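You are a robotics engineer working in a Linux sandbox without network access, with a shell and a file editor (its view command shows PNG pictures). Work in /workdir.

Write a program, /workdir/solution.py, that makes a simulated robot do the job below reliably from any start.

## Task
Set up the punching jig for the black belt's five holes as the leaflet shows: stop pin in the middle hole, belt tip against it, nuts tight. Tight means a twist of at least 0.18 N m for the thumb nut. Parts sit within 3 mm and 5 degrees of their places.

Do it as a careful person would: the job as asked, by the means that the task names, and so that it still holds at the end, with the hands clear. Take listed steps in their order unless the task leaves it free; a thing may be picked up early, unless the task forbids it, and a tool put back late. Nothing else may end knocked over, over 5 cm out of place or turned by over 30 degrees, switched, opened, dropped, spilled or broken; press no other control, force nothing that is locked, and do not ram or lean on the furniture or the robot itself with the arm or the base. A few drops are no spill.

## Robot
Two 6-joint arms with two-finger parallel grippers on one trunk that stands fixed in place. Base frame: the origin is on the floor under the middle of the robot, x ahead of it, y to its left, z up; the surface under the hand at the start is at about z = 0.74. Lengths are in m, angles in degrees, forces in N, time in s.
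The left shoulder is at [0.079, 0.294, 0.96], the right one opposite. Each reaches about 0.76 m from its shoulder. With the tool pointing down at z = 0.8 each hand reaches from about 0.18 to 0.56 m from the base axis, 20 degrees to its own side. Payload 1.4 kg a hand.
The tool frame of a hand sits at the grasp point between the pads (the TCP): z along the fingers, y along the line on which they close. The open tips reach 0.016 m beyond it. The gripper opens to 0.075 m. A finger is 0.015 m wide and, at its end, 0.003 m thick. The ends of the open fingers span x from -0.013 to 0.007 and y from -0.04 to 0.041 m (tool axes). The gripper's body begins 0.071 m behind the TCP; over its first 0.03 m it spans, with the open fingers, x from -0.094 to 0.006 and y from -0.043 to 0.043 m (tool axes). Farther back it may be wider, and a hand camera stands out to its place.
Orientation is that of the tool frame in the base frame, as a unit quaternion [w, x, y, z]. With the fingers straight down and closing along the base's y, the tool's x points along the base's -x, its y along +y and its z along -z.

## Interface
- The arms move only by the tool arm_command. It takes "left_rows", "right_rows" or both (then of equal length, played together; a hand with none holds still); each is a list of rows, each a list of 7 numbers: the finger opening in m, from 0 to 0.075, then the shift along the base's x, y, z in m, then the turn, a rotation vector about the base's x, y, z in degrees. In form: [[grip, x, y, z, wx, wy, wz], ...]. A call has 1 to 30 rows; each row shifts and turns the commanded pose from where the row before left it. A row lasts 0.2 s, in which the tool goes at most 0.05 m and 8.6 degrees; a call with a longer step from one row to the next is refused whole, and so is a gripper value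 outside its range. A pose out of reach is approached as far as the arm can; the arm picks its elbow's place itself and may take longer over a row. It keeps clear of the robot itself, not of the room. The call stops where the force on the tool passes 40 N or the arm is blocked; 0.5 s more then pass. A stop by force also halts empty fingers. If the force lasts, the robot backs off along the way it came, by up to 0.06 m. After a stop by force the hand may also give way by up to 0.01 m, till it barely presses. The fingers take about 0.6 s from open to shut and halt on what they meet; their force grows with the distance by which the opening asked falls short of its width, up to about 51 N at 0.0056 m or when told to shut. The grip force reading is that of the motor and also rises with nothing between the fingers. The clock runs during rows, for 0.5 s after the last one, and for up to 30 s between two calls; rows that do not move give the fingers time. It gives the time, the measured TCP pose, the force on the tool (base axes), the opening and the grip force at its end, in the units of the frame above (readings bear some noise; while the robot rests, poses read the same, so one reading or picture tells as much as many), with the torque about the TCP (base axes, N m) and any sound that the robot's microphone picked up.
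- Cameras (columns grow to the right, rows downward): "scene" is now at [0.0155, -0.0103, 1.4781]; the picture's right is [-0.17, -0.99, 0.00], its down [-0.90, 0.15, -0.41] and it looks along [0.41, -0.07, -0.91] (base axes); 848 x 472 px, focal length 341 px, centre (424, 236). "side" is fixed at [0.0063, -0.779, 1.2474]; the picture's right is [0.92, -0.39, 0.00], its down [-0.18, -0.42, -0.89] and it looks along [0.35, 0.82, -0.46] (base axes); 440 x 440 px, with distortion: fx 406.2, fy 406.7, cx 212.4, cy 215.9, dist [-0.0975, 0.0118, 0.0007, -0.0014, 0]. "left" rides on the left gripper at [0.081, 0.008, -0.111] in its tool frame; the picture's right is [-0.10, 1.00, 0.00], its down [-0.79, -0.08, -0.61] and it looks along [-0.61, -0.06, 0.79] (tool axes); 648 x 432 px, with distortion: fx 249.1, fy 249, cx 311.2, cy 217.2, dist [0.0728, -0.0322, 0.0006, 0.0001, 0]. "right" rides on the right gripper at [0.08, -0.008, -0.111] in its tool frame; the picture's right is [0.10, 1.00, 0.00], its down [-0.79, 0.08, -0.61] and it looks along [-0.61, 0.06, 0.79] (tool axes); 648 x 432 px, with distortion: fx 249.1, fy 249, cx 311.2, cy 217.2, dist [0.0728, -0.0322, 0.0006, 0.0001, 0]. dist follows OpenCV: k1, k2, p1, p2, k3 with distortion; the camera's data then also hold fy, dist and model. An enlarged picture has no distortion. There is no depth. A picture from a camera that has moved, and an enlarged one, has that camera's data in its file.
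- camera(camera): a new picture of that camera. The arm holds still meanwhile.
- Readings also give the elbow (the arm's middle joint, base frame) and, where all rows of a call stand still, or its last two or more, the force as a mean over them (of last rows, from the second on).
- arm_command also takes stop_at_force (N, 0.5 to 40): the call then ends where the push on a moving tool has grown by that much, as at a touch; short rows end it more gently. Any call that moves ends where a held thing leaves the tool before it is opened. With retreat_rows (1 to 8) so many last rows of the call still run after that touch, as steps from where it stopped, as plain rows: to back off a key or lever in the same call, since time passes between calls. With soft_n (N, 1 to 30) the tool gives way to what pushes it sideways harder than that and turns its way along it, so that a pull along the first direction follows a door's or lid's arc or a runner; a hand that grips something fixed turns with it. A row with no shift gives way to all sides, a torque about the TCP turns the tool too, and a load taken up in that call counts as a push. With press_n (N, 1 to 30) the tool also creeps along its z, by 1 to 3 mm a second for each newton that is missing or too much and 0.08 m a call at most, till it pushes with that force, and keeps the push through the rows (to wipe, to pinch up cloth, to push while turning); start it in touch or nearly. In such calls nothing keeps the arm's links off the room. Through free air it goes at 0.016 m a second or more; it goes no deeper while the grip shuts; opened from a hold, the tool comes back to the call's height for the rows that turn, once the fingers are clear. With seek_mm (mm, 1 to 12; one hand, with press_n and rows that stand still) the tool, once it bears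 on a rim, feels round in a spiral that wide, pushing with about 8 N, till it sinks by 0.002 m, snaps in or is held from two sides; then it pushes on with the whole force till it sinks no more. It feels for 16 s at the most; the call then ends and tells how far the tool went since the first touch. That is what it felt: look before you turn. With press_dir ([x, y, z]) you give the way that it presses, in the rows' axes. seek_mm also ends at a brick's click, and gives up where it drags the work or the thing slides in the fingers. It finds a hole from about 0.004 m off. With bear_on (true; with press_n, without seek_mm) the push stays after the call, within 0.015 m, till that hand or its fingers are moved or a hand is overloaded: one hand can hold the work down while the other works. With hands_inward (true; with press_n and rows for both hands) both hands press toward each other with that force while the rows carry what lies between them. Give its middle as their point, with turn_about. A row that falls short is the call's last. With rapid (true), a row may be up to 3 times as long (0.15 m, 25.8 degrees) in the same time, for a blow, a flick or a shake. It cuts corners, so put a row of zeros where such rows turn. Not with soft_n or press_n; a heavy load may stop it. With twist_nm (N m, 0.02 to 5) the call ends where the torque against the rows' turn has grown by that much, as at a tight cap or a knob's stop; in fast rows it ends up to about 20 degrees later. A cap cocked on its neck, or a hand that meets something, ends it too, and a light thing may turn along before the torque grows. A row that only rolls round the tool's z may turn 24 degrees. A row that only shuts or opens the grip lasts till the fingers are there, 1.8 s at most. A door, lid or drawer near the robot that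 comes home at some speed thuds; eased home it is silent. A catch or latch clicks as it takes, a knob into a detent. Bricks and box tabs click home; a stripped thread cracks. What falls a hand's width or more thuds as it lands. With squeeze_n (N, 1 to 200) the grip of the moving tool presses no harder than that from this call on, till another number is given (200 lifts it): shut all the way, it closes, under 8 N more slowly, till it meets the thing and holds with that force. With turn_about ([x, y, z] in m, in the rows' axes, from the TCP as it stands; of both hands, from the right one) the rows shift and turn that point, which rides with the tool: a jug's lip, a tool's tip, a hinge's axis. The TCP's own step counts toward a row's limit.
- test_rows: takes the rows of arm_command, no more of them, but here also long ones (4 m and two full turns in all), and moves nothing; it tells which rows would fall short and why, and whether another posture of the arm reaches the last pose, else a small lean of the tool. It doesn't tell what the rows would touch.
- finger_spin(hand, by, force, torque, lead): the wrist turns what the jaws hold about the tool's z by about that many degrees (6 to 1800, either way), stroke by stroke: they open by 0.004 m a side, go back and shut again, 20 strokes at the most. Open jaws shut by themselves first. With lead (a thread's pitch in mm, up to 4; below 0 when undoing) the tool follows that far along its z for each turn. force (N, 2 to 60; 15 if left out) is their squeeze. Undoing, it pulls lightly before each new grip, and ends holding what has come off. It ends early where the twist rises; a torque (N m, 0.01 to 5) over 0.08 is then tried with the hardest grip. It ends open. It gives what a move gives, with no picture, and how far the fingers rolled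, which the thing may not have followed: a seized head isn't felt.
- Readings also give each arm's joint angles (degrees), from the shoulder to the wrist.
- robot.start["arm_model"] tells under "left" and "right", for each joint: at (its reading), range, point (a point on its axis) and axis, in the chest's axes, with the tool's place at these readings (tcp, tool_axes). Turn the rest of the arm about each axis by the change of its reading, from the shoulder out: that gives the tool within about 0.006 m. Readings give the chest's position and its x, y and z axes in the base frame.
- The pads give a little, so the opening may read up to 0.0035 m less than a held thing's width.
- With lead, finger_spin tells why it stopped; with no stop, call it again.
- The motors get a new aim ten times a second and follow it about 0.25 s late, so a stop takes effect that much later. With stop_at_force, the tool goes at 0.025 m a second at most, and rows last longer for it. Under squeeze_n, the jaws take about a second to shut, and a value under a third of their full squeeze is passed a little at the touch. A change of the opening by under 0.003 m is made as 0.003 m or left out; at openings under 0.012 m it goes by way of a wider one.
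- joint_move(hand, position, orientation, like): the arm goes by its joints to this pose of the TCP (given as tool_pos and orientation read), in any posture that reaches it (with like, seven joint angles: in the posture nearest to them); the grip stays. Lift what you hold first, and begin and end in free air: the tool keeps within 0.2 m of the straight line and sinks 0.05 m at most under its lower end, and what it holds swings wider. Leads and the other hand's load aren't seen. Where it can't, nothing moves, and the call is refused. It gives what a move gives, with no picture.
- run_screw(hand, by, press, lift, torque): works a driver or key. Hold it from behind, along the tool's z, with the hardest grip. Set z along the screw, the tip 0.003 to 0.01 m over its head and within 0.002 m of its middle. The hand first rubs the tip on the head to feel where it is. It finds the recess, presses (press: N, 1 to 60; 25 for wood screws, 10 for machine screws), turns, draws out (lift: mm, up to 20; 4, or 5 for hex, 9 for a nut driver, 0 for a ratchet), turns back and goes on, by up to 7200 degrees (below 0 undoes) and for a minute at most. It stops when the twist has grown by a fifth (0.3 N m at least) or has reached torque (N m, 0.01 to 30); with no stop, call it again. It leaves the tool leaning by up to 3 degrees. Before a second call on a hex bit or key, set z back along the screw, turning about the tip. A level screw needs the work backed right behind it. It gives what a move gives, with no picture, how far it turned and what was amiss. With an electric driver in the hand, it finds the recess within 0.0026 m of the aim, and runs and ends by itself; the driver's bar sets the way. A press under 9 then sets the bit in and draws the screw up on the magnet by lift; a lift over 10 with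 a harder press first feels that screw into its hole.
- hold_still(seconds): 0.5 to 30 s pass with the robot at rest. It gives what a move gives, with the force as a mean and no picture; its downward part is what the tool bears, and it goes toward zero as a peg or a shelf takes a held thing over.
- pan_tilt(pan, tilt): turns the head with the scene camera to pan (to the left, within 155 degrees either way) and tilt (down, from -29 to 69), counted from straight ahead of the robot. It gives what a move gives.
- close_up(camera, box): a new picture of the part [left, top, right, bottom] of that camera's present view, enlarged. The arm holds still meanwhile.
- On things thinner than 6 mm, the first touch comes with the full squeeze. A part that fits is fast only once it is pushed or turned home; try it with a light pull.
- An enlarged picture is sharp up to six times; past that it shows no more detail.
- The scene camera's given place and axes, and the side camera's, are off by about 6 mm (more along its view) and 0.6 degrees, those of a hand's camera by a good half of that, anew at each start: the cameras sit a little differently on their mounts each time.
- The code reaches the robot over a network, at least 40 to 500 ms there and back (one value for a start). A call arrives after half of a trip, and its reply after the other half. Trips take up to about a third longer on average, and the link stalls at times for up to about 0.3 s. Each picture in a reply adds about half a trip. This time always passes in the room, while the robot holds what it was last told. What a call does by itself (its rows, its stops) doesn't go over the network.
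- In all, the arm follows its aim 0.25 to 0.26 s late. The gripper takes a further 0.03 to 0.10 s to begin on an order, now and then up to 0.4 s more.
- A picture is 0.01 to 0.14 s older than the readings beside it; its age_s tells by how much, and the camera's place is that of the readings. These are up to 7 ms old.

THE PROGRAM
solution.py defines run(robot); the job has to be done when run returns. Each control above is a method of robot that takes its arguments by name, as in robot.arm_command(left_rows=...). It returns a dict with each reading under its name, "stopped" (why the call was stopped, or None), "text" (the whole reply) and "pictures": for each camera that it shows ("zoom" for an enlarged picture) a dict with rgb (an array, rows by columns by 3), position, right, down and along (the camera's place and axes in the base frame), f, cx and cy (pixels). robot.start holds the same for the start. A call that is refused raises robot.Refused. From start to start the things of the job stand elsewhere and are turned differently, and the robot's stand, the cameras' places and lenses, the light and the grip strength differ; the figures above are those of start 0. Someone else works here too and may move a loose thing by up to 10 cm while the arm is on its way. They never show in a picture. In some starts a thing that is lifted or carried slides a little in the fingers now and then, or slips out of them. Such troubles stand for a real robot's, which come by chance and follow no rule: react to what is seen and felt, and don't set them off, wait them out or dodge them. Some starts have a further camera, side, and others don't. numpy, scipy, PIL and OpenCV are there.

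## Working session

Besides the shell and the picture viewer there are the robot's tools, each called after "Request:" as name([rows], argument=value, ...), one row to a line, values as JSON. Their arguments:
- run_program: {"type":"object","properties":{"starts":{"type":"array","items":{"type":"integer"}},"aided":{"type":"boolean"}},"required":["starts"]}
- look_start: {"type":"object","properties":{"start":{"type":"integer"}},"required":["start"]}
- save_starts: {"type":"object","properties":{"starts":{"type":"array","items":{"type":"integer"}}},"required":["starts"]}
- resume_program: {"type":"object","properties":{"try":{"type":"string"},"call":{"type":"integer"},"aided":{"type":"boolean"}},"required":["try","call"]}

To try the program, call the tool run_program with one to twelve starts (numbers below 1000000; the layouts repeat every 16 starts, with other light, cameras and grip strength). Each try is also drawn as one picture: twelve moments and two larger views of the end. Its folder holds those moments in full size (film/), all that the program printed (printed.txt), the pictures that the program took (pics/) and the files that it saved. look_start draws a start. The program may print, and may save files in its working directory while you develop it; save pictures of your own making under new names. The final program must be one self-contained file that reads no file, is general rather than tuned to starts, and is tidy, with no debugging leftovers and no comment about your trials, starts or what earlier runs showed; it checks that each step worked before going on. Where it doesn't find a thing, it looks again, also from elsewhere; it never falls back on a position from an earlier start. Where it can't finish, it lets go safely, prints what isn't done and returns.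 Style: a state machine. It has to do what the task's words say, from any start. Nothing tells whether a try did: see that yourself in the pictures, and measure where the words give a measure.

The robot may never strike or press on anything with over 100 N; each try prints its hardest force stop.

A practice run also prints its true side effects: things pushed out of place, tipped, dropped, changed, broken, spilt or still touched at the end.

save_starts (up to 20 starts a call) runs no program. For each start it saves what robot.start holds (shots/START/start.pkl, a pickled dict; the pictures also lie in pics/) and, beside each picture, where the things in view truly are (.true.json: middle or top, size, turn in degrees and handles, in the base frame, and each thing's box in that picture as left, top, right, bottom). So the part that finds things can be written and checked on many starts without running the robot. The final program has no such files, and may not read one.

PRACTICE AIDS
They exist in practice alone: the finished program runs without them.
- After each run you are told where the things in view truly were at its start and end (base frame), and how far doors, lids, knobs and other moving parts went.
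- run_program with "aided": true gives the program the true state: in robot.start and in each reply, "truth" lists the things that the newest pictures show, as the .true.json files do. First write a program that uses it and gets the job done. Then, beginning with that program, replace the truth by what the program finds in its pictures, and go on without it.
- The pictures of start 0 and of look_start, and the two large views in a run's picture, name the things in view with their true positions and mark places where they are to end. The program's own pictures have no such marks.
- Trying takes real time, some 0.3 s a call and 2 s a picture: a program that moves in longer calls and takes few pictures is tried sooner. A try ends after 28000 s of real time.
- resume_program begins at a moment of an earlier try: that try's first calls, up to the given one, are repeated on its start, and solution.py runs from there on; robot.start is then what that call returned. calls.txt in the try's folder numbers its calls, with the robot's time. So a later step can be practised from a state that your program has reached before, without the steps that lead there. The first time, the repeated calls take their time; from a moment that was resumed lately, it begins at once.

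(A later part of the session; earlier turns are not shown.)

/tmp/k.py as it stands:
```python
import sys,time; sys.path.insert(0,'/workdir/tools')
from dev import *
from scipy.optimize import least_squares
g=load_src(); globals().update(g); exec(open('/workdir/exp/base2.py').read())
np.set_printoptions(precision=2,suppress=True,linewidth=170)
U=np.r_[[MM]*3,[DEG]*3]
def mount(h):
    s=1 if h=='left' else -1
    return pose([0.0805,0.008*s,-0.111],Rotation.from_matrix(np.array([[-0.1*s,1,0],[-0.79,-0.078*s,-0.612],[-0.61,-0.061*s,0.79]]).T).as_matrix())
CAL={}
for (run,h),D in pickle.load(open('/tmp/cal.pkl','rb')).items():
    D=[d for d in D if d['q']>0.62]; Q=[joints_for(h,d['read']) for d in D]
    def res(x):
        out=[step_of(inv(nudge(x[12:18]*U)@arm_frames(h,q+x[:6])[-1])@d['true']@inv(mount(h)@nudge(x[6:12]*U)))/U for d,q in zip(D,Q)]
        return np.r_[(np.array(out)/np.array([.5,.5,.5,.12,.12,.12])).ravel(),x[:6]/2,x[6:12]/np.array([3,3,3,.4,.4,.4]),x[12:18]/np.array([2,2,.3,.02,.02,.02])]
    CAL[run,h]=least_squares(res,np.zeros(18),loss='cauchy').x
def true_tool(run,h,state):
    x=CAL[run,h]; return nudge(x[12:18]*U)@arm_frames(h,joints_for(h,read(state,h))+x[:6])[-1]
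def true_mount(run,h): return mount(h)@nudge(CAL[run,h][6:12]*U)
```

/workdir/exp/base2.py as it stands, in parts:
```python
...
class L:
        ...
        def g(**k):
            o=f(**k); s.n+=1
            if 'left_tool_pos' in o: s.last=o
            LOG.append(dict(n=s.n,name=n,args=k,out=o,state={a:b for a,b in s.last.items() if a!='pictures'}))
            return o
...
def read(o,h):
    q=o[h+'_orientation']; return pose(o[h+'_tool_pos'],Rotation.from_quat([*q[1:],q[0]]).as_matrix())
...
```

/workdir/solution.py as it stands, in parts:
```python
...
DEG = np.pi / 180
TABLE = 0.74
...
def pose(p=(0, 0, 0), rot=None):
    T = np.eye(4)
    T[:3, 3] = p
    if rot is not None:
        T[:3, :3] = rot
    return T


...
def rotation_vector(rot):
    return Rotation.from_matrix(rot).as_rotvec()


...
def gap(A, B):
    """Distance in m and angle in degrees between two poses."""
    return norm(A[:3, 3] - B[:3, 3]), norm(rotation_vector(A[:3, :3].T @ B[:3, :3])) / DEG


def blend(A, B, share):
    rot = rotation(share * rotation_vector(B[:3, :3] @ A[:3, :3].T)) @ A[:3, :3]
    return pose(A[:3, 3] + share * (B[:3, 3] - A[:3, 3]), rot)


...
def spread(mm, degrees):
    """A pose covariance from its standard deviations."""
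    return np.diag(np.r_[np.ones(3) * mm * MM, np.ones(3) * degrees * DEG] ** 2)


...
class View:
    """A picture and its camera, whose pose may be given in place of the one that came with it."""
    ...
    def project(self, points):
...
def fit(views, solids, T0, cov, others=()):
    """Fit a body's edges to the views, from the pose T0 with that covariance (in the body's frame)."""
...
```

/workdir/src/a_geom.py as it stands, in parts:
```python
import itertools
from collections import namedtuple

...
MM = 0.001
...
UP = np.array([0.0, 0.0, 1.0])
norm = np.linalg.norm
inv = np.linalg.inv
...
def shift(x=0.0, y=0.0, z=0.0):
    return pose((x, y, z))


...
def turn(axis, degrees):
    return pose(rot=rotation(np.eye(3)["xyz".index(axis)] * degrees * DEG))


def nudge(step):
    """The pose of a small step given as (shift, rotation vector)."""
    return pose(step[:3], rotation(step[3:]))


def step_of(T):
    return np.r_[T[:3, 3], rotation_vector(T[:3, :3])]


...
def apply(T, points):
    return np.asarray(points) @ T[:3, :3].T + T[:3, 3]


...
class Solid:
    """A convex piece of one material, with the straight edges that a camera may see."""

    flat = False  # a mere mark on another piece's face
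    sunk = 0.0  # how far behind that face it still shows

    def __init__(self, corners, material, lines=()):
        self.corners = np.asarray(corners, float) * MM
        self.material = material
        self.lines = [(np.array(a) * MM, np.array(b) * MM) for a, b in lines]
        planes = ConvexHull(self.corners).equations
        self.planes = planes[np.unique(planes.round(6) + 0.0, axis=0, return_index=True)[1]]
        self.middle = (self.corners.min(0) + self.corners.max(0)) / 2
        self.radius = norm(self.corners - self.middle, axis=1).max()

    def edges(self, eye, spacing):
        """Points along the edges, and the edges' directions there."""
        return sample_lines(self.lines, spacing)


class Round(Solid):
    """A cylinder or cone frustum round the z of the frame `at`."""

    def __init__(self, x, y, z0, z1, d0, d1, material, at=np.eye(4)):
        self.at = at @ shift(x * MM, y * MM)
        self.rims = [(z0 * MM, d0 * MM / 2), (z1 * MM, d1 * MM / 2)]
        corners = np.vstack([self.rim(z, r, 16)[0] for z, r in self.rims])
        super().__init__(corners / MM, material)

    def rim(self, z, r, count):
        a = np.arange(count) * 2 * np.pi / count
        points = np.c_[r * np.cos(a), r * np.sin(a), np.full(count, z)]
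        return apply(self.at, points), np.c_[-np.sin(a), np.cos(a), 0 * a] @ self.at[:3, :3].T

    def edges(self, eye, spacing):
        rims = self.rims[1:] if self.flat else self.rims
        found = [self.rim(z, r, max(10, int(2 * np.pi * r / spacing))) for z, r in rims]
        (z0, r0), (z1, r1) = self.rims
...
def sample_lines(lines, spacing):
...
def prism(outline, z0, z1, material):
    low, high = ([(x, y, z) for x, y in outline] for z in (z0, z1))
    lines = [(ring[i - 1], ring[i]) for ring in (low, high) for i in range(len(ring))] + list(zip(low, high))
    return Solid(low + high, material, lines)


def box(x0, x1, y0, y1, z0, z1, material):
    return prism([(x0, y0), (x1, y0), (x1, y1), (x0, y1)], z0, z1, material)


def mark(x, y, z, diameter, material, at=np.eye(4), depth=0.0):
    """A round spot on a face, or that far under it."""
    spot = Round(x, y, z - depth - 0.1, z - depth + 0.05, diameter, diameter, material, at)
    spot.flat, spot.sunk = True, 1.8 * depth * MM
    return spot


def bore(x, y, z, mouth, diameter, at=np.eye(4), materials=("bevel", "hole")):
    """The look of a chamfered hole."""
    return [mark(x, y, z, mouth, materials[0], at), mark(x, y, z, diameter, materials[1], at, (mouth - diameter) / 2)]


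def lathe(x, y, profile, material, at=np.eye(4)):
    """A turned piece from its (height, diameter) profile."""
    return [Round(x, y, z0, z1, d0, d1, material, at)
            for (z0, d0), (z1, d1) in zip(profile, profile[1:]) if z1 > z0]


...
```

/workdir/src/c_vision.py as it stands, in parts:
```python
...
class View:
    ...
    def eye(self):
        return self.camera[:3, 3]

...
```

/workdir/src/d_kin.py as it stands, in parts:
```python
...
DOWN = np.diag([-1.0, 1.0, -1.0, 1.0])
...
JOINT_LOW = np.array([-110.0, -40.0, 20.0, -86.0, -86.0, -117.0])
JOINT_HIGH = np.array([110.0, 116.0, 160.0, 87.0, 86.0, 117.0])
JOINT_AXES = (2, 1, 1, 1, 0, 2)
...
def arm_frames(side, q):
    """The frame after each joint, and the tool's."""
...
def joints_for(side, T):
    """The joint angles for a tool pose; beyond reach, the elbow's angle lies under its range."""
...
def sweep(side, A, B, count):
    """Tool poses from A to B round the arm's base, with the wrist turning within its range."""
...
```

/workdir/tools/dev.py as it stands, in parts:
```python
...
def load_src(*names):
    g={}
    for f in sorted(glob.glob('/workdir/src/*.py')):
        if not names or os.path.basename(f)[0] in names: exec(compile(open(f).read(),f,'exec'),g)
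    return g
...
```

View /tmp/m.png

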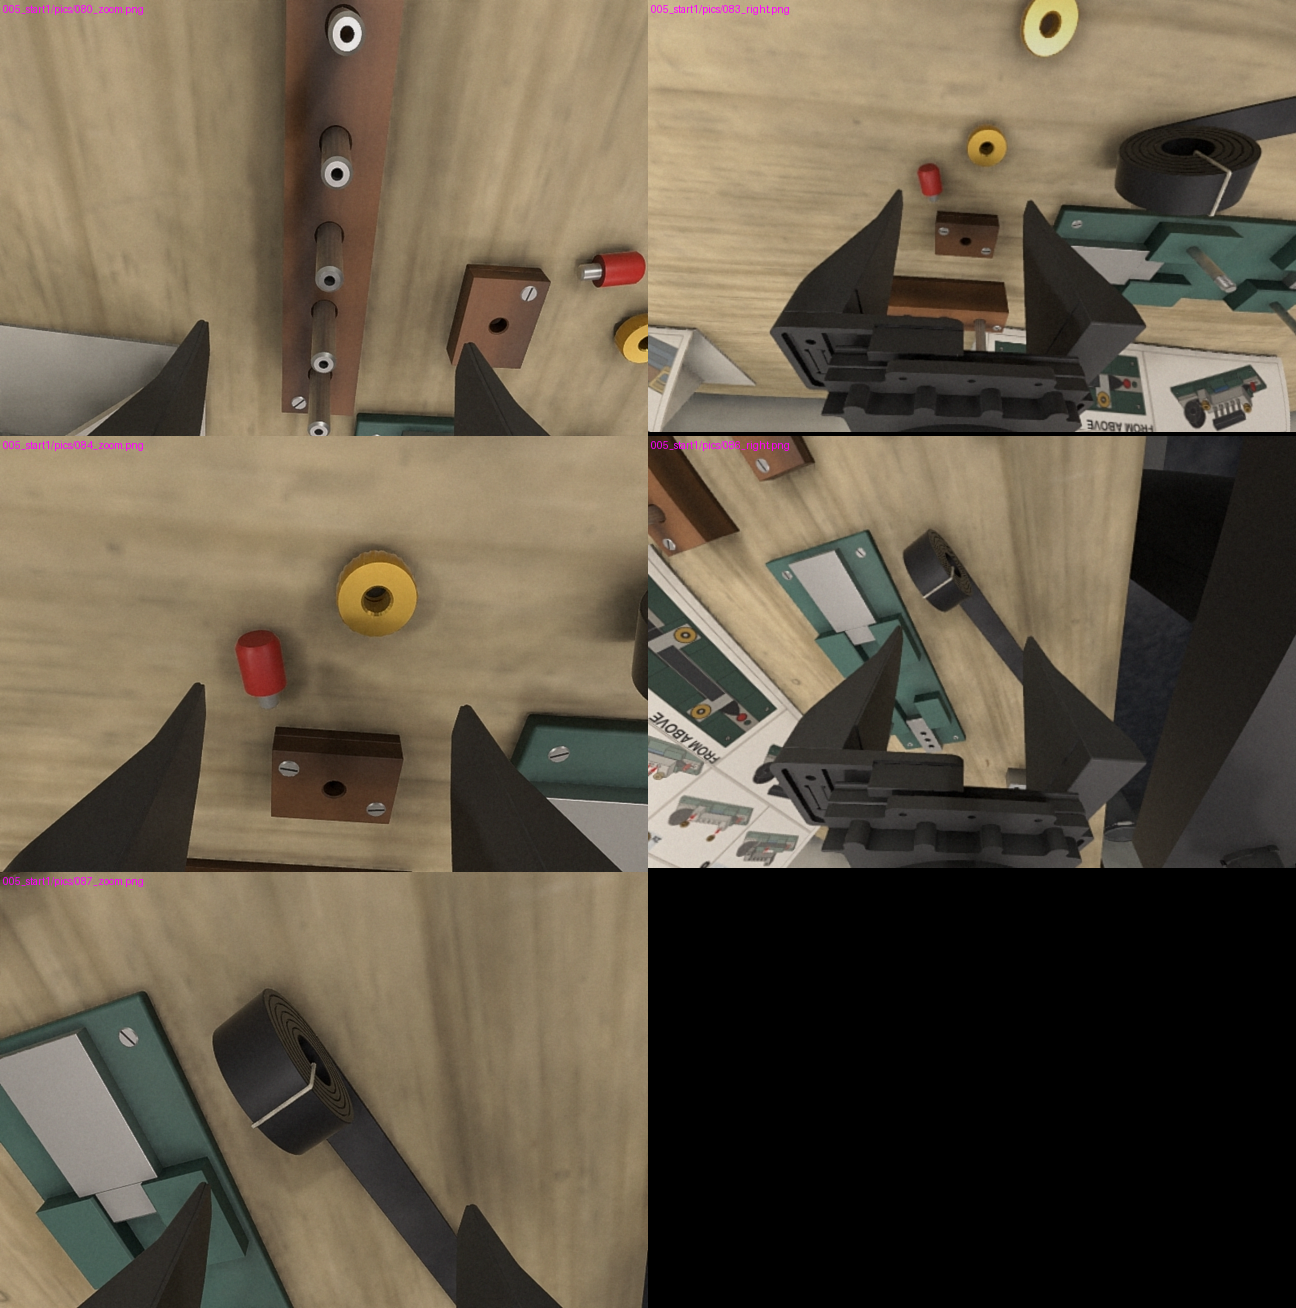

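```bash
cd /workdir && cat > /tmp/sag.py <<'E'
exec(open('/tmp/k.py').read().split('CAL={}')[0])
data=pickle.load(open('/tmp/cal.pkl','rb'))
def levers(h,q):
    F=arm_frames(h,q); com=apply(F[-1],[-0.044,0,-0.11])
    return np.array([np.cross(com-F[j][:3,3],-UP)@F[j][:3,JOINT_AXES[j]] for j in range(1,5)])
for (run,h),D in data.items():
    D=[d for d in D if d['q']>0.62]; Q=[joints_for(h,d['read']) for d in D]; Lv=[levers(h,q) for q in Q]
    for mode in (0,1):
        def res(x,raw=False):
            out=[step_of(inv(nudge(x[12:18]*U)@arm_frames(h,q+x[:6]+np.r_[0,x[18:22]*l,0]*mode)[-1])@d['true']@inv(mount(h)@nudge(x[6:12]*U)))/U for d,q,l in zip(D,Q,Lv)]
            if raw: return np.array(out)
            return np.r_[(np.array(out)/np.array([.5,.5,.5,.12,.12,.12])).ravel(),x[:6]/2,x[6:12]/np.array([3,3,3,.4,.4,.4]),x[12:18]/np.array([2,2,.3,.02,.02,.02]),x[18:]/8]
        x=least_squares(res,np.zeros(22),loss='cauchy').x
        r=res(x,True)
        print(run,h,len(D),mode,'rms',np.sqrt(np.median(r**2,0))*1.48,'off',x[:6],'sag',x[18:],'base',x[12:15])
print(np.mean(Lv,0),np.std(Lv,0))
E
python3 /tmp/sag.py
```

```text
006_start1 left 26 0 rms [0.45 0.62 0.52 0.06 0.14 0.18] off [-0.28  0.97  0.61 -0.69  1.31  0.75] sag [0. 0. 0. 0.] base [ 5.64 -1.22 -0.08]
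006_start1 left 26 1 rms [0.34 0.62 0.52 0.06 0.09 0.17] off [ 1.29  0.68  0.22 -0.43  1.2   0.75] sag [ 0.5   1.39  4.09 14.64] base [ 0.81 -0.03 -0.06]
006_start1 right 26 0 rms [0.66 0.43 0.35 0.11 0.09 0.13] off [ 0.4   0.32  0.55 -1.15 -1.32 -2.32] sag [0. 0. 0. 0.] base [-0.43 -1.23 -0.05]
006_start1 right 26 1 rms [0.63 0.42 0.21 0.07 0.09 0.14] off [ 0.45 -0.4   0.54 -0.97 -1.33 -2.38] sag [1.08 0.22 4.7  6.64] base [-0.62 -1.14 -0.07]
006_start4 left 25 0 rms [0.63 0.42 0.35 0.06 0.12 0.15] off [ 0.31  0.79  0.28 -2.2  -1.17 -1.94] sag [0. 0. 0. 0.] base [ 0.02  0.61 -0.06]
006_start4 left 25 1 rms [0.66 0.36 0.32 0.06 0.09 0.13] off [ 0.48  0.35 -0.15 -2.18 -1.19 -2.1 ] sag [ 0.68  2.54  1.35 11.11] base [ 0.69 -0.64 -0.03]
006_start4 right 25 0 rms [0.76 0.31 0.4  0.12 0.19 0.14] off [-0.05  1.39  0.58 -1.76  0.4  -2.32] sag [0. 0. 0. 0.] base [15.19 -3.74 -0.07]
006_start4 right 25 1 rms [0.61 0.29 0.35 0.1  0.11 0.09] off [-2.6   1.02  0.21 -1.53  0.35 -2.29] sag [ 0.58  1.   10.79 11.06] base [ 0.84 -5.83 -0.05]
006_start13 left 22 0 rms [0.75 1.34 0.5  0.2  0.13 0.13] off [ 0.3   0.13  0.64  1.45 -0.21 -3.37] sag [0. 0. 0. 0.] base [ 4.12 11.38 -0.07]
006_start13 left 22 1 rms [0.77 0.63 0.47 0.14 0.08 0.13] off [ 0.24  0.59 -1.92  1.74 -0.05 -3.37] sag [-0.28  7.6   3.23 -4.12] base [ 3.21  9.37 -0.06]
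006_start13 right 26 0 rms [0.28 0.42 0.34 0.08 0.12 0.12] off [ 0.16  1.16 -0.34 -2.12  0.01 -0.79] sag [0. 0. 0. 0.] base [ 1.79 -3.6  -4.36]
006_start13 right 26 1 rms [0.36 0.46 0.28 0.09 0.11 0.11] off [ 0.15  0.38  0.12 -1.95  0.01 -0.79] sag [ 1.2  -1.5   3.68  9.9 ] base [ 3.16 -3.22 -5.09]
[0.41 0.25 0.01 0.  ] [0.06 0.01 0.02 0.01]
```

```bash
cd /workdir && ls /tmp/*.py; grep -l "xf" /tmp/*.py | head; f=$(grep -l "xf" /tmp/*.py | tail -1); cat $f | head -50; cat runs/006_start1/pics/000_left.json; python3 - <<'E'
import pickle
L=pickle.load(open('/workdir/runs/006_start1/log.pkl','rb'))
for l in L[:1]+L[3:5]:
    print(l['name'],{k:(v if k!='pictures' else {c:list(p) for c,p in v.items()}) for k,v in l['out'].items()})
E
```

```text
/tmp/a.py
/tmp/bp.py
/tmp/k.py
/tmp/models.py
/tmp/mont.py
/tmp/sag.py
/tmp/t.py
/tmp/t2.py
/tmp/t.py
exec(open('/tmp/k.py').read())
def finger_pair(d,w):
    out=[]
    for s in(-1,1):
        def ring(z,xb,t,tb): return [(d['xf'],s*(w+d['y0']),z),(d['xf'],s*(w+t),z),(xb,s*(w+tb),z),(xb,s*(w+d['y0']),z)]
        R=[ring(d['z0'],d['b0'],d['t0'],d['t0']),ring(d['z1'],d['b1'],d['t1'],d['t1']),ring(-45,d['b2'],d['t2'],d['t2'])]
        for a,b in zip(R,R[1:]):
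            lines=[(a[1],b[1]),(a[3],b[3])]+([(a[0],a[1]),(a[0],a[3])] if a is R[0] else [])
            out.append(Solid(a+b,'finger',lines))
    return out
D=dict(xf=5,y0=0,z0=16,b0=-6,t0=2.5,z1=-12,b1=-31,t1=6.5,b2=-62,t2=20)
# stack the three openings of one hand as three far-apart copies is awkward: do a joint GN by hand
data=[]
for run in ('006_start1','006_start4','006_start13'):
    LL=load_log(run)
    for h in('left','right'):
        data.append([run,h,[(l['out']['pictures']['zoom'],l['state'][h+'_grip_width']*500) for l in LL if l['name']=='close_up' and l['args']['camera']==h and 500<l['out']['pictures']['zoom']['f']<1000],None])
W=shift(0,0,0.9)@DOWN
for d in data: d[2]=[(View(p,W@mount(d[1])),w) for p,w in d[2]]; d[3]=W@mount(d[1])@inv(true_mount(d[0],d[1]))
from scipy.spatial import cKDTree
free=[k for k in D if k not in('xf','z0')]
dense=lambda SS:np.vstack([a+(c-a)*np.linspace(0.002,0.998,120)[:,None] for s in SS for a,c in s.lines])
cov=spread(3,0.25)
for it in range(7):
    H=np.eye(len(free))*0.1;b=np.zeros(len(free));rr=[]
    for d in data:
        T=d[3]
        if it==0: T=d[3]=fit([d[2][0][0]],finger_pair(D,d[2][0][1]),T,cov).pose
        A=[];B=[];O=[];Wt=[]
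        for v,w in d[2]:
            S=finger_pair(D,w); e=visible_edges(v,S,T,()); off,m=edge_offsets(e,T,10 if it<3 else 4); uv,n=edge_normals(e,T)
            P0=dense(S); idx=cKDTree(P0).query(e.points)[1]
            B.append(np.stack([((v.project(apply(T,e.points+dense(finger_pair({**D,k:D[k]+.05},w))[idx]-P0[idx]))-uv)*n).sum(1)/.05 for k in free],1)); A.append(edge_jacobian(e,T));O.append(off);Wt.append(m/(1+(off/(6 if it<3 else 2))**2)**2*0.3)
        A,B,O,Wt=np.vstack(A),np.vstack(B),np.hstack(O),np.hstack(Wt)
        P=inv(spread(3,0.1)); dr=step_of(inv(W@mount(d[1])@inv(true_mount(d[0],d[1])))@T)
        Hp=A.T@(A*Wt[:,None])+P; C=B.T@(A*Wt[:,None]); gp=A.T@(Wt*O)-P@dr
        H+=B.T@(B*Wt[:,None])-C@np.linalg.solve(Hp,C.T); b+=B.T@(Wt*O)-C@np.linalg.solve(Hp,gp); d.append((Hp,gp,C)); rr.append(np.sqrt(np.average(O**2,weights=Wt)))
    x=np.linalg.solve(H,b)
    for k,y in zip(free,x): D[k]+=y
    for d in data: Hp,gp,C=d.pop(); d[3]=d[3]@nudge(np.linalg.solve(Hp,gp-C.T@x))
    print(np.round(rr,2),{k:round(float(v),2) for k,v in D.items()})
for d in data: print(d[0],d[1],step_of(inv(W@mount(d[1])@inv(true_mount(d[0],d[1])))@d[3])/U, step_of(inv(mount(d[1]))@inv(d[3])@W@mount(d[1]))/U)
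sheet([overlay(g,v,[(finger_pair(D,w),data[0][3])]) for v,w in data[0][2]],'/tmp/m.png',3,0.9)
{"position": [0.2088, 0.1743, 1.091], "right": [0.1003, 0.995, -0.0047], "down": [0.7866, -0.0764, 0.6127], "along": [0.6092, -0.0651, -0.7903], "f": 249.1, "cx": 311.2, "cy": 217.2, "fy": 249.0, "dist": [0.0728, -0.0322, 0.0006, 0.0001, 0], "model": "radial", "age_s": 0.04}arm_command {'stopped': None, 'text': "clock: 3.6\nleft_tool_pos: [0.2002, 0.4995, 0.9802]\nleft_orientation: [0.0, -0.344, 0.939, 0.001]\nleft_ft_force: [0.2, 0.5, -0.9]\nleft_torque: [0.02, 0.02, 0.0]\nleft_grip_width: 0.075\nleft_gripper_force: 0.1\nleft_joint angles: [-52.7, 3.1, 0.0, 101.3, 75.6, 90.1, -12.5]\nleft_elbow: [0.081, 0.3271, 1.2241]\nright_tool_pos: [0.2878, -0.418, 0.9796]\nright_orientation: [-0.001, 0.001, 1.0, -0.003]\nright_ft_force: [-0.1, -0.7, 0.9]\nright_torque: [0.0, 0.02, -0.04]\nright_grip_width: 0.075\nright_gripper_force: 0.0\nright_joint angles: [-23.3, 5.1, 0.0, 99.3, 75.5, 90.3, -23.2]\nright_elbow: [0.0999, -0.317, 1.223]\nleft joints allow a turn about the tool's z of: [110.0, -140.0]\nchest position: [-0.0, -0.0, 0.9601]\nchest axes: [[1.0, 0.0, 0.0], [0.0, 1.0, 0.0], [0.0, 0.0, 1.0]]\nhead pan, tilt: [4.7, 62.0]", 'clock': 3.6, 'left_tool_pos': [0.2002, 0.4995, 0.9802], 'left_orientation': [0.0, -0.344, 0.939, 0.001], 'left_ft_force': [0.2, 0.5, -0.9], 'left_torque': [0.02, 0.02, 0.0], 'left_grip_width': 0.075, 'left_gripper_force': 0.1, 'left_joint angles': [-52.7, 3.1, 0.0, 101.3, 75.6, 90.1, -12.5], 'left_elbow': [0.081, 0.3271, 1.2241], 'right_tool_pos': [0.2878, -0.418, 0.9796], 'right_orientation': [-0.001, 0.001, 1.0, -0.003], 'right_ft_force': [-0.1, -0.7, 0.9], 'right_torque': [0.0, 0.02, -0.04], 'right_grip_width': 0.075, 'right_gripper_force': 0.0, 'right_joint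 angles': [-23.3, 5.1, 0.0, 99.3, 75.5, 90.3, -23.2], 'right_elbow': [0.0999, -0.317, 1.223], "left joints allow a turn about the tool's z of": [110.0, -140.0], 'chest position': [-0.0, -0.0, 0.9601], 'chest axes': [[1.0, 0.0, 0.0], [0.0, 1.0, 0.0], [0.0, 0.0, 1.0]], 'head pan, tilt': [4.7, 62.0], 'pictures': {}}
camera {'stopped': None, 'text': 'taken', 'taken': '', 'pictures': {'scene': ['position', 'right', 'down', 'along', 'f', 'cx', 'cy', 'age_s', 'rgb']}}
close_up {'stopped': None, 'text': '5.49 times; it has an f, cx and cy of its own', '5.49 times; it has an f, cx and cy of its own': '', 'pictures': {'zoom': ['position', 'right', 'down', 'along', 'f', 'cx', 'cy', 'age_s', 'rgb']}}
```

```bash
cd /workdir && python3 - <<'E'
import re
s=open('src/a_geom.py').read()
s=s.replace("import itertools\n","import copy\nimport itertools\n")
s=s.replace('''        return sample_lines(self.lines, spacing)

''','''        return sample_lines(self.lines, spacing)

    def moved(self, T):
        other = copy.copy(self)
        other.corners, other.middle = apply(T, self.corners), apply(T, self.middle)
        other.lines = [apply(T, line) for line in self.lines]
        other.planes, other.at = self.planes @ inv(T), T @ self.at
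        return other

    def skin(self, spacing):
        """Points all over the surface."""
        found = []
        for a, b, c in self.corners[ConvexHull(self.corners).simplices]:
            u, v = (np.linspace(0, 1, int(max(lengths) / spacing) + 2)
                    for lengths in ((norm(b - a), norm(c - a)), (norm(c - b),)))
            found.append((a + u[:, None, None] * (b - a + v[:, None] * (c - b))).reshape(-1, 3))
        found = np.vstack(found)
        return np.vstack([self.corners, found[np.unique((found / spacing).round(), axis=0, return_index=True)[1]]])

''',1)
s=s.replace('''    flat = False  # a mere''','''    at = np.eye(4)
    flat = False  # a mere''')
open('src/a_geom.py','w').write(s)
E
cat > src/b_parts.py <<'E'


# ---------------------------------------------------------------- the jig and its parts (sizes in mm)
# The jig's x runs along the channel from the stop to the belt's coil; its origin lies on the table
# under the pad's middle. Each part's frame is its middle, with the jig's axes when it is in place.

PLATE_TOP, BED_TOP, BLOCK_TOP, STUD_TOP = 8.0, 18.2, 22.2, 59.4
STUDS = ((-60.0, 31.0), (60.0, -31.0))
STOP_X = -114.0
HOLE_PITCH, RACK_PITCH = 22.0, 36.0
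SIGNS = (-1, 1)


def jig_solids():
    solids = [box(-144.7, 159.6, -49.8, 49.8, 0, PLATE_TOP, "green"),
              box(-145.1, -66.3, -13.2, 13.2, PLATE_TOP, BED_TOP, "steel"),
              box(66.3, 84.9, -13.2, 13.2, PLATE_TOP, BED_TOP, "steel"),
              box(84.9, 154.8, -22, 22, PLATE_TOP, BED_TOP, "steel")]
    for a, b in itertools.product(SIGNS, SIGNS):
        solids.append(box(30.1 * a, 84.9 * a, 14 * b, 45.8 * b, PLATE_TOP, BLOCK_TOP, "green"))
        solids.append(mark(7 + 139 * a, 37 * b, PLATE_TOP + 0.7, 7.8, "steel"))
    for x, y in STUDS:
        solids += lathe(x, y, [(BLOCK_TOP, 7.6), (STUD_TOP - 1.4, 7.6), (STUD_TOP, 6)], "steel")
    for k in (-1, 0, 1):
        solids += bore(STOP_X + 16 * k, 0, BED_TOP, 9.8, 8.2)
    return solids


def guide_solids():
    solids = [box(-75, 75, -12, 12, -14, 14, "steel")]
    for x, y in STUDS:
        s = np.sign(x)
        solids += [box(46 * s, 75 * s, -12 * s, -44 * s, -14, 14, "steel"), *bore(x, y, 14, 11, 9)]
    for k in range(-2, 3):
        solids += bore(HOLE_PITCH * k, 0, 14, 12.6, 10.8)
    return solids


def belt_solids():
    half = [(-126, 2.3), (-117.6, 8.2), (-104.6, 12.5), (97.5, 12.5)]
    coil = shift(97.5 * MM, 0, 0.3 * MM) @ turn("x", 90)
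    return [prism(half + [(x, -y) for x, y in half[::-1]], -30, -26.6, "black"),
            Round(0, 0, -12.5, 12.5, 58.7, 58.7, "black", coil)]


def nut_solids():
    solids = lathe(0, 0, [(-7, 25.6), (7, 25.6)], "brass")
    for face in (np.eye(4), turn("x", 180)):
        solids.append(mark(0, 0, 7, 10.5, "brass bore", face))
    return solids


def pin_solids():
    return (lathe(0, 0, [(-14, 6), (-13, 7.6), (-6, 7.6)], "steel")
            + lathe(0, 0, [(-6, 16), (12, 16), (14, 12)], "red"))


def punch_solids():
    return (lathe(0, 0, [(-36, 5), (-28, 10), (34.7, 10)], "rod") + lathe(0, 0, [(34.7, 10), (36, 7.7)], "steel")
            + [mark(0, 0, 36, 3.7, "hole")])


class Kind:
    """What is known of a sort of thing before it is seen.

    rests: how it may lie on the table. turns: the turns about its z that leave it the same.
    width: its size between the fingers, which close along its y. pinches: (x, z) of the places
    to take it by, the best first. entry: how far it goes down from the first touch to its seat.
    """

    def __init__(self, name, solids, colour, rests, turns=(0,), width=0, pinches=(), entry=0, squeeze=200):
        self.name, self.solids, self.colour, self.rests = name, solids, colour, rests
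        self.turns = [turn("z", angle) for angle in turns]
        self.round = len(self.turns) > 2
        self.width, self.entry, self.squeeze = width * MM, entry * MM, squeeze
        self.pinches = [np.array([x, 0, z]) * MM for x, z in pinches]
        self.skin = np.vstack([solid.skin(4 * MM) for solid in solids if not solid.flat])


def upright(height):
    return shift(z=height * MM)


def lying(height):
    return upright(height) @ turn("y", 90)


HALF_TURNS, ALL_TURNS = (0, 180), range(0, 360, 15)
JIG = Kind("jig", jig_solids(), "green", [upright(0)])
RACK = Kind("rack", [box(-98, 98, -19, 19, 0, 36, "walnut")], "walnut", [upright(0)], HALF_TURNS)
PAD = Kind("pad", [box(-65, 65, -12.5, 12.5, -4.6, 4.6, "blue")], "blue", [upright(5)], HALF_TURNS,
           25, [(x, z) for z in (2.5, 4, 5.5) for x in (0, -8, 8)], 10)
PIN = Kind("stop pin", pin_solids(), "red", [upright(14), lying(8), upright(14) @ turn("y", 180)], ALL_TURNS,
           16, [(0, 3), (0, 5), (0, 7), (0, 9)], 8)
BELT = Kind("belt", belt_solids(), "black", [upright(30)], (0,), 25, [(97.5, 10), (97.5, 18)], 4, 35)
GUIDE = Kind("guide", guide_solids(), "steel", [upright(14)], HALF_TURNS, 24, [(0, -3), (0, 3)], 37.5)
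NUT = Kind("thumb nut", nut_solids(), "brass", [upright(7)], ALL_TURNS, 26, [(0, 0.5), (0, 2), (0, 3.5)], 10)
PUNCH = Kind("punch", punch_solids(), "rod", [lying(5)], ALL_TURNS, 10, [(0, 20), (0, 24), (0, 28)], 29)
BAR = Kind("striking bar", [box(-56, 56, -11, 11, -9, 9, "black")], "black", [upright(9)], HALF_TURNS,
           22, [(0, 0), (0, 3), (0, 5)], 0)


# ---------------------------------------------------------------- the hand (sizes in mm, tool frame)

FULL_OPENING = 0.075
FINGER_FRONT = 6.1
# z, x of the back edge, thickness
FINGER_SECTIONS = ((16, -6.4, 2.74), (-11.35, -26.8, 7.68), (-45, -40.4, 21.8))
PINCH = np.array([-1.0, 0.0, 11.0]) * MM  # the middle of the pads' ends


def finger_solids(opening, material="hand", sections=FINGER_SECTIONS):
    solids, inner = [], opening / MM / 2 + 0.13
    for s in SIGNS:
        rings = [[(FINGER_FRONT, s * inner, z), (FINGER_FRONT, s * (inner + thick), z),
                  (back, s * (inner + thick), z), (back, s * inner, z)] for z, back, thick in sections]
        for a, b in zip(rings, rings[1:]):
            tip = [(a[0], a[1]), (a[0], a[3])] if a is rings[0] else []
            solids.append(Solid(a + b, material, [(a[1], b[1]), (a[3], b[3])] + tip))
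    return solids


def hand_solids(opening):
    return finger_solids(opening) + [box(-97, 6, -45, 45, -90, -58, "hand")]


def hand_skins():
    """Points on the right finger, shut, and on the rest of the hand with some room round it."""
    fingers = finger_solids(0, sections=((16, -7, 3), (-11.35, -28, 8), (-27, -45, 14), (-39, -61, 20),
                                         (-46, -77, 23), (-50, -99, 26), (-64, -99, 26)))
    finger = np.vstack([solid.skin((2 if k == 0 else 5) * MM) for k, solid in enumerate(fingers[6:])])
    body = [box(-101, 9, -47, 47, -92, -58, "hand"), box(-15, 75, -16, 16, -135, -108, "hand"),
            box(60, 108, -28, 28, -142, -98, "hand"), box(-90, 2, -46, 46, -260, -92, "hand")]
    return finger, np.vstack([solid.skin(spacing * MM) for solid, spacing in zip(body, (8, 12, 10, 22))])


FINGER_SKIN, BODY_SKIN = hand_skins()


def hand_skin(opening):
    finger = FINGER_SKIN + (0, opening / 2, 0)
    return np.vstack([finger, finger * (1, -1, 1), BODY_SKIN])
E
python3 - <<'E'
import sys,time; sys.path.insert(0,'/workdir/tools')
from dev import *
t=time.time(); g=load_src(); print(time.time()-t, len(g['FINGER_SKIN']),len(g['BODY_SKIN']),[len(g[k].skin) for k in('JIG','PAD','BELT','GUIDE','PUNCH','NUT')])
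E
```

```text
0.504117488861084 1664 1008 [7016, 546, 1467, 1894, 265, 194]
```

```bash
cd /workdir && sed -i 's/solid.skin((2 if k == 0 else 5) \* MM)/solid.skin((2.5 if k == 0 else 7) * MM)/' src/b_parts.py && cat >> src/d_kin.py <<'E'


def within_reach(side, T, margin=2):
    """The pose, or the one near it that the joints allow."""
    q = joints_for(side, T)
    return arm_frames(side, np.clip(q, JOINT_LOW + margin, JOINT_HIGH - margin))[-1]


def levers(side, q):
    """The lever in m by which the hand's weight turns each joint."""
    frames = arm_frames(side, q)
    weight = apply(frames[-1], (-0.044, 0, -0.11))
    arms = [(weight - T[:3, 3], T[:3, axis]) for T, axis in zip(frames, JOINT_AXES)]
    return np.array([r[0] * a[1] - r[1] * a[0] for r, a in arms])
E
cat > src/e_arm.py <<'E'


# ---------------------------------------------------------------- the robot

class Trouble(Exception):
    """A step did not go as planned."""


class Link:
    """Passes calls on to the robot and keeps its newest readings."""

    def __init__(self, robot):
        self.robot, self.readings = robot, robot.start

    def call(self, control, **arguments):
        try:
            reply = getattr(self.robot, control)(**arguments)
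        except self.robot.Refused as refusal:
            raise Trouble(f"{control} was refused: {refusal}")
        if "left_tool_pos" in reply:
            self.readings = reply
        return reply

    def close_up(self, camera, whole, points, most=6.0):
        """An enlarged picture that holds the points; whole is the camera's full view."""
        uv = np.clip(whole.project(points), 0, whole.size)
        low, high = uv.min(0) - 6, uv.max(0) + 6
        size = whole.size * np.clip(((high - low) / whole.size).max(), 1 / most, 0.98)
        corner = np.clip((low + high - size) / 2, 0, whole.size - size)
        area = [int(v) for v in (*corner, *(corner + size))]
        return self.call("close_up", camera=camera, box=area)["pictures"]["zoom"]


# What makes the true hand and its camera differ from the readings: the joints' zeros, their sag for
# each metre of lever, the camera's seat, the arm's stand, and play that changes as the arm moves.
ZEROS, SAG, SEAT, STAND, PLAY = (slice(6 * k, 6 * k + 6) for k in range(5))
STEP_UNITS = np.repeat([MM, DEG], 3)
ERROR_MEAN = np.r_[np.zeros(6), 0, 0.8, 1.5, 4, 10, 0, np.zeros(18)]
ERROR_SPREAD = np.r_[1, 1, 1, 2, 2, 2.5, 0, 1, 2, 3, 4, 0, 3, 3, 3, 0.2, 0.2, 0.2,
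                     8, 8, 2, 0.05, 0.05, 0.5, 0.7, 0.7, 0.6, 0.13, 0.13, 0.15]
BENCH_MIDDLE = shift(0.45, 0, TABLE)
ROW_LENGTH, ROW_TURN, ROWS_PER_CALL = 0.03, 7.0, 30


def camera_seat(side):
    s = 1 if side == "left" else -1
    axes = np.array([[-0.1 * s, 1, 0], [-0.79, -0.078 * s, -0.612], [-0.61, -0.061 * s, 0.79]]).T
    return pose((0.0805, 0.008 * s, -0.111), Rotation.from_matrix(axes).as_matrix()) @ turn("y", -0.13)


class Arm:
    """One arm, moved in true poses; a Kalman filter learns its errors from what its camera sees."""

    def __init__(self, link, side):
        self.link, self.side = link, side
        self.error, self.cov = ERROR_MEAN.copy(), np.diag(ERROR_SPREAD ** 2)
        self.whole = View(link.robot.start["pictures"][side])
        self.nominal_seat = camera_seat(side)
        self.grip = FULL_OPENING
        self.calibrated = False

    def read(self, name):
        return np.asarray(self.link.readings[f"{self.side}_{name}"], float)

    @property
    def reading(self):
        return pose(self.read("tool_pos"), Rotation.from_quat(np.roll(self.read("orientation"), -1)).as_matrix())

    @property
    def opening(self):
        return float(self.read("grip_width"))

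    @property
    def tool(self):
        return self.tool_by(self.error)

    @property
    def camera(self):
        return self.tool @ self.seat_by(self.error)

    def seat_by(self, error):
        return self.nominal_seat @ nudge(error[SEAT] * STEP_UNITS)

    def stand_by(self, error):
        return BENCH_MIDDLE @ nudge(error[STAND] * STEP_UNITS) @ inv(BENCH_MIDDLE)

    def tool_by(self, error):
        q = joints_for(self.side, self.reading)
        q = q + error[ZEROS] + error[SAG] * levers(self.side, q)
        return self.stand_by(error) @ arm_frames(self.side, q)[-1] @ nudge(error[PLAY] * STEP_UNITS)

    def joints_at(self, T):
        """The joint readings at which the tool truly has that pose."""
        error = self.error
        q = joints_for(self.side, inv(self.stand_by(error)) @ T @ inv(nudge(error[PLAY] * STEP_UNITS)))
        return q - error[ZEROS] - error[SAG] * levers(self.side, q - error[ZEROS])

    def reading_at(self, T):
        return arm_frames(self.side, np.clip(self.joints_at(T), JOINT_LOW, JOINT_HIGH))[-1]

    def margin(self, T):
        """Degrees that the nearest joint would keep from the end of its range."""
        q = joints_for(self.side, T) - self.error[ZEROS]
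        return min((q - JOINT_LOW).min(), (JOINT_HIGH - q).min())

    # -- seeing

    def look(self, points, most=6.0):
        self.whole.camera = self.camera
        return View(self.link.close_up(self.side, self.whole, points, most), self.whole.camera)

    def learn(self, views, solids, placed, others=(), least=0.45):
        """Fit something whose pose is known; placed(error) is that pose in the camera's frame."""
        known = placed(self.error)
        H = np.stack([step_of(inv(known) @ placed(self.error + 0.01 * e)) for e in np.eye(len(self.error))], 1) / 0.01
        expected = H @ self.cov @ H.T + spread(0.12, 0.03)
        T = self.camera @ known
        found = fit(views, solids, T, expected, others)
        if found.quality > least:
            gain = self.cov @ H.T @ inv(expected)
            self.error = self.error + gain @ step_of(inv(T) @ found.pose)
            self.cov = self.cov - gain @ (expected - found.cov) @ gain.T
            for view in views:
                view.camera = self.camera
        return found.quality > least

    def learn_from(self, views, solids, T, others=()):
        return self.learn(views, solids, lambda error: inv(self.tool_by(error) @ self.seat_by(error)) @ T, others)

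    def learn_seat(self):
        fingers = finger_solids(self.opening, "finger")
        view = self.look(apply(self.tool, [(0, s * 0.05, z) for s in SIGNS for z in (0.03, -0.025)]))
        return self.learn([view], fingers, lambda error: inv(self.seat_by(error)))

    def loosen(self, share):
        """Forget that share of what is known of the play."""
        keep = np.ones(len(self.error))
        keep[PLAY] = np.sqrt(1 - share)
        self.error = self.error * keep
        self.cov = self.cov * np.outer(keep, keep) + np.diag((1 - keep ** 2) * ERROR_SPREAD ** 2)

    # -- moving

    def send(self, rows, **options):
        """Run rows of (shift, turn); the reason is returned if the robot stops them."""
        before = self.reading
        rows = [[float(v) for v in (self.grip, *row)] for row in rows]
        stopped = None
        while rows and not stopped:
            stopped = self.link.call("arm_command", **{f"{self.side}_rows": rows[:ROWS_PER_CALL]}, **options)["stopped"]
            rows = rows[ROWS_PER_CALL:]
        distance, angle = gap(before, self.reading)
        self.loosen(1 - np.exp(-0.04 - distance / 0.08 - angle / 25))
        return stopped

    def follow(self, readings, length=ROW_LENGTH, **options):
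        rows, A = [], self.reading
        for B in readings:
            distance, angle = gap(A, B)
            count = int(max(distance / length, angle / ROW_TURN)) + 1
            rows += [np.r_[B[:3, 3] - A[:3, 3], rotation_vector(B[:3, :3] @ A[:3, :3].T) / DEG] / count] * count
            A = B
        return self.send(rows + [np.zeros(6)], **options)

    def move(self, path, length=ROW_LENGTH):
        """Go through free air along the poses."""
        stopped = self.follow([self.reading_at(T) for T in path], length)
        if stopped:
            raise Trouble(f"the {self.side} arm was stopped: {stopped}")

    def glide(self, T, length=ROW_LENGTH):
        A = self.tool
        distance, angle = gap(A, T)
        count = int(max(distance / length, angle / ROW_TURN) * 1.05) + 1
        self.move([blend(A, T, (k + 1) / count) for k in range(count)], length)

    def settle(self, T, within=0.6 * MM, length=ROW_LENGTH):
        """Go straight to the pose and correct by the readings till the tool rests there."""
        for _ in range(5):
            distance, angle = gap(self.tool, T)
            if distance < within and angle < within / MM * 0.4:
                break
            self.glide(T, length)

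    def set_grip(self, opening, **options):
        self.grip = float(np.clip(opening, 0, FULL_OPENING))
        return self.send([np.zeros(6)] * 2, **options)

    def path_to(self, T):
        A = self.tool
        for count in itertools.count(1):
            path = sweep(self.side, A, T, count)
            steps = np.array([gap(a, b) for a, b in zip([A] + path, path)])
            if np.all(steps < (0.95 * ROW_LENGTH, 0.95 * ROW_TURN)):
                return path

    def park(self):
        s = 1 if self.side == "left" else -1
        self.move(self.path_to(shift(0.14, 0.55 * s, 0.98) @ turn("z", 60 * s) @ DOWN))
E
cat > exp/base3.py <<'E'
import pickle,time,os
from PIL import Image
np.set_printoptions(precision=2,suppress=True,linewidth=170)
LOG=[]
class L:
    def __init__(s,r): s.r=r; s.start=r.start; s.Refused=r.Refused; s.last=r.start; s.n=0
    def __getattr__(s,n):
        f=getattr(s.r,n)
        def g(**k):
            o=f(**k); s.n+=1
            if 'left_tool_pos' in o: s.last=o
            LOG.append(dict(n=s.n,name=n,args=k,out=o,state={a:b for a,b in s.last.items() if a!='pictures'}))
            return o
        return g
def save():
    out=[]
    for l in LOG:
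        l=dict(l); l['out']=dict(l['out']); l['out']['pictures']={c:dict(p,rgb=cv2.imencode('.png',p['rgb'])[1]) for c,p in l['out'].get('pictures',{}).items()}; out.append(l)
    pickle.dump(out,open('log.pkl','wb'))
E
cat > exp/survey.py <<'E'
def run(robot):
    link=Link(L(robot))
    for s in('left','right'): Arm(link,s).park()
    link.call('pan_tilt',pan=0,tilt=57)
    whole=View(link.call('camera',camera='scene')['pictures']['scene'])
    for y0,y1 in((0.56,0.1),(0.2,-0.3),(-0.2,-0.66)):
        link.close_up('scene',whole,[(x,y,TABLE) for x in(0.13,0.72) for y in(y0,y1)])
    save()
E
cat src/*.py exp/base3.py exp/survey.py > solution.py && python3 -c "exec(open('solution.py').read())"
```

```text
(no output)
```

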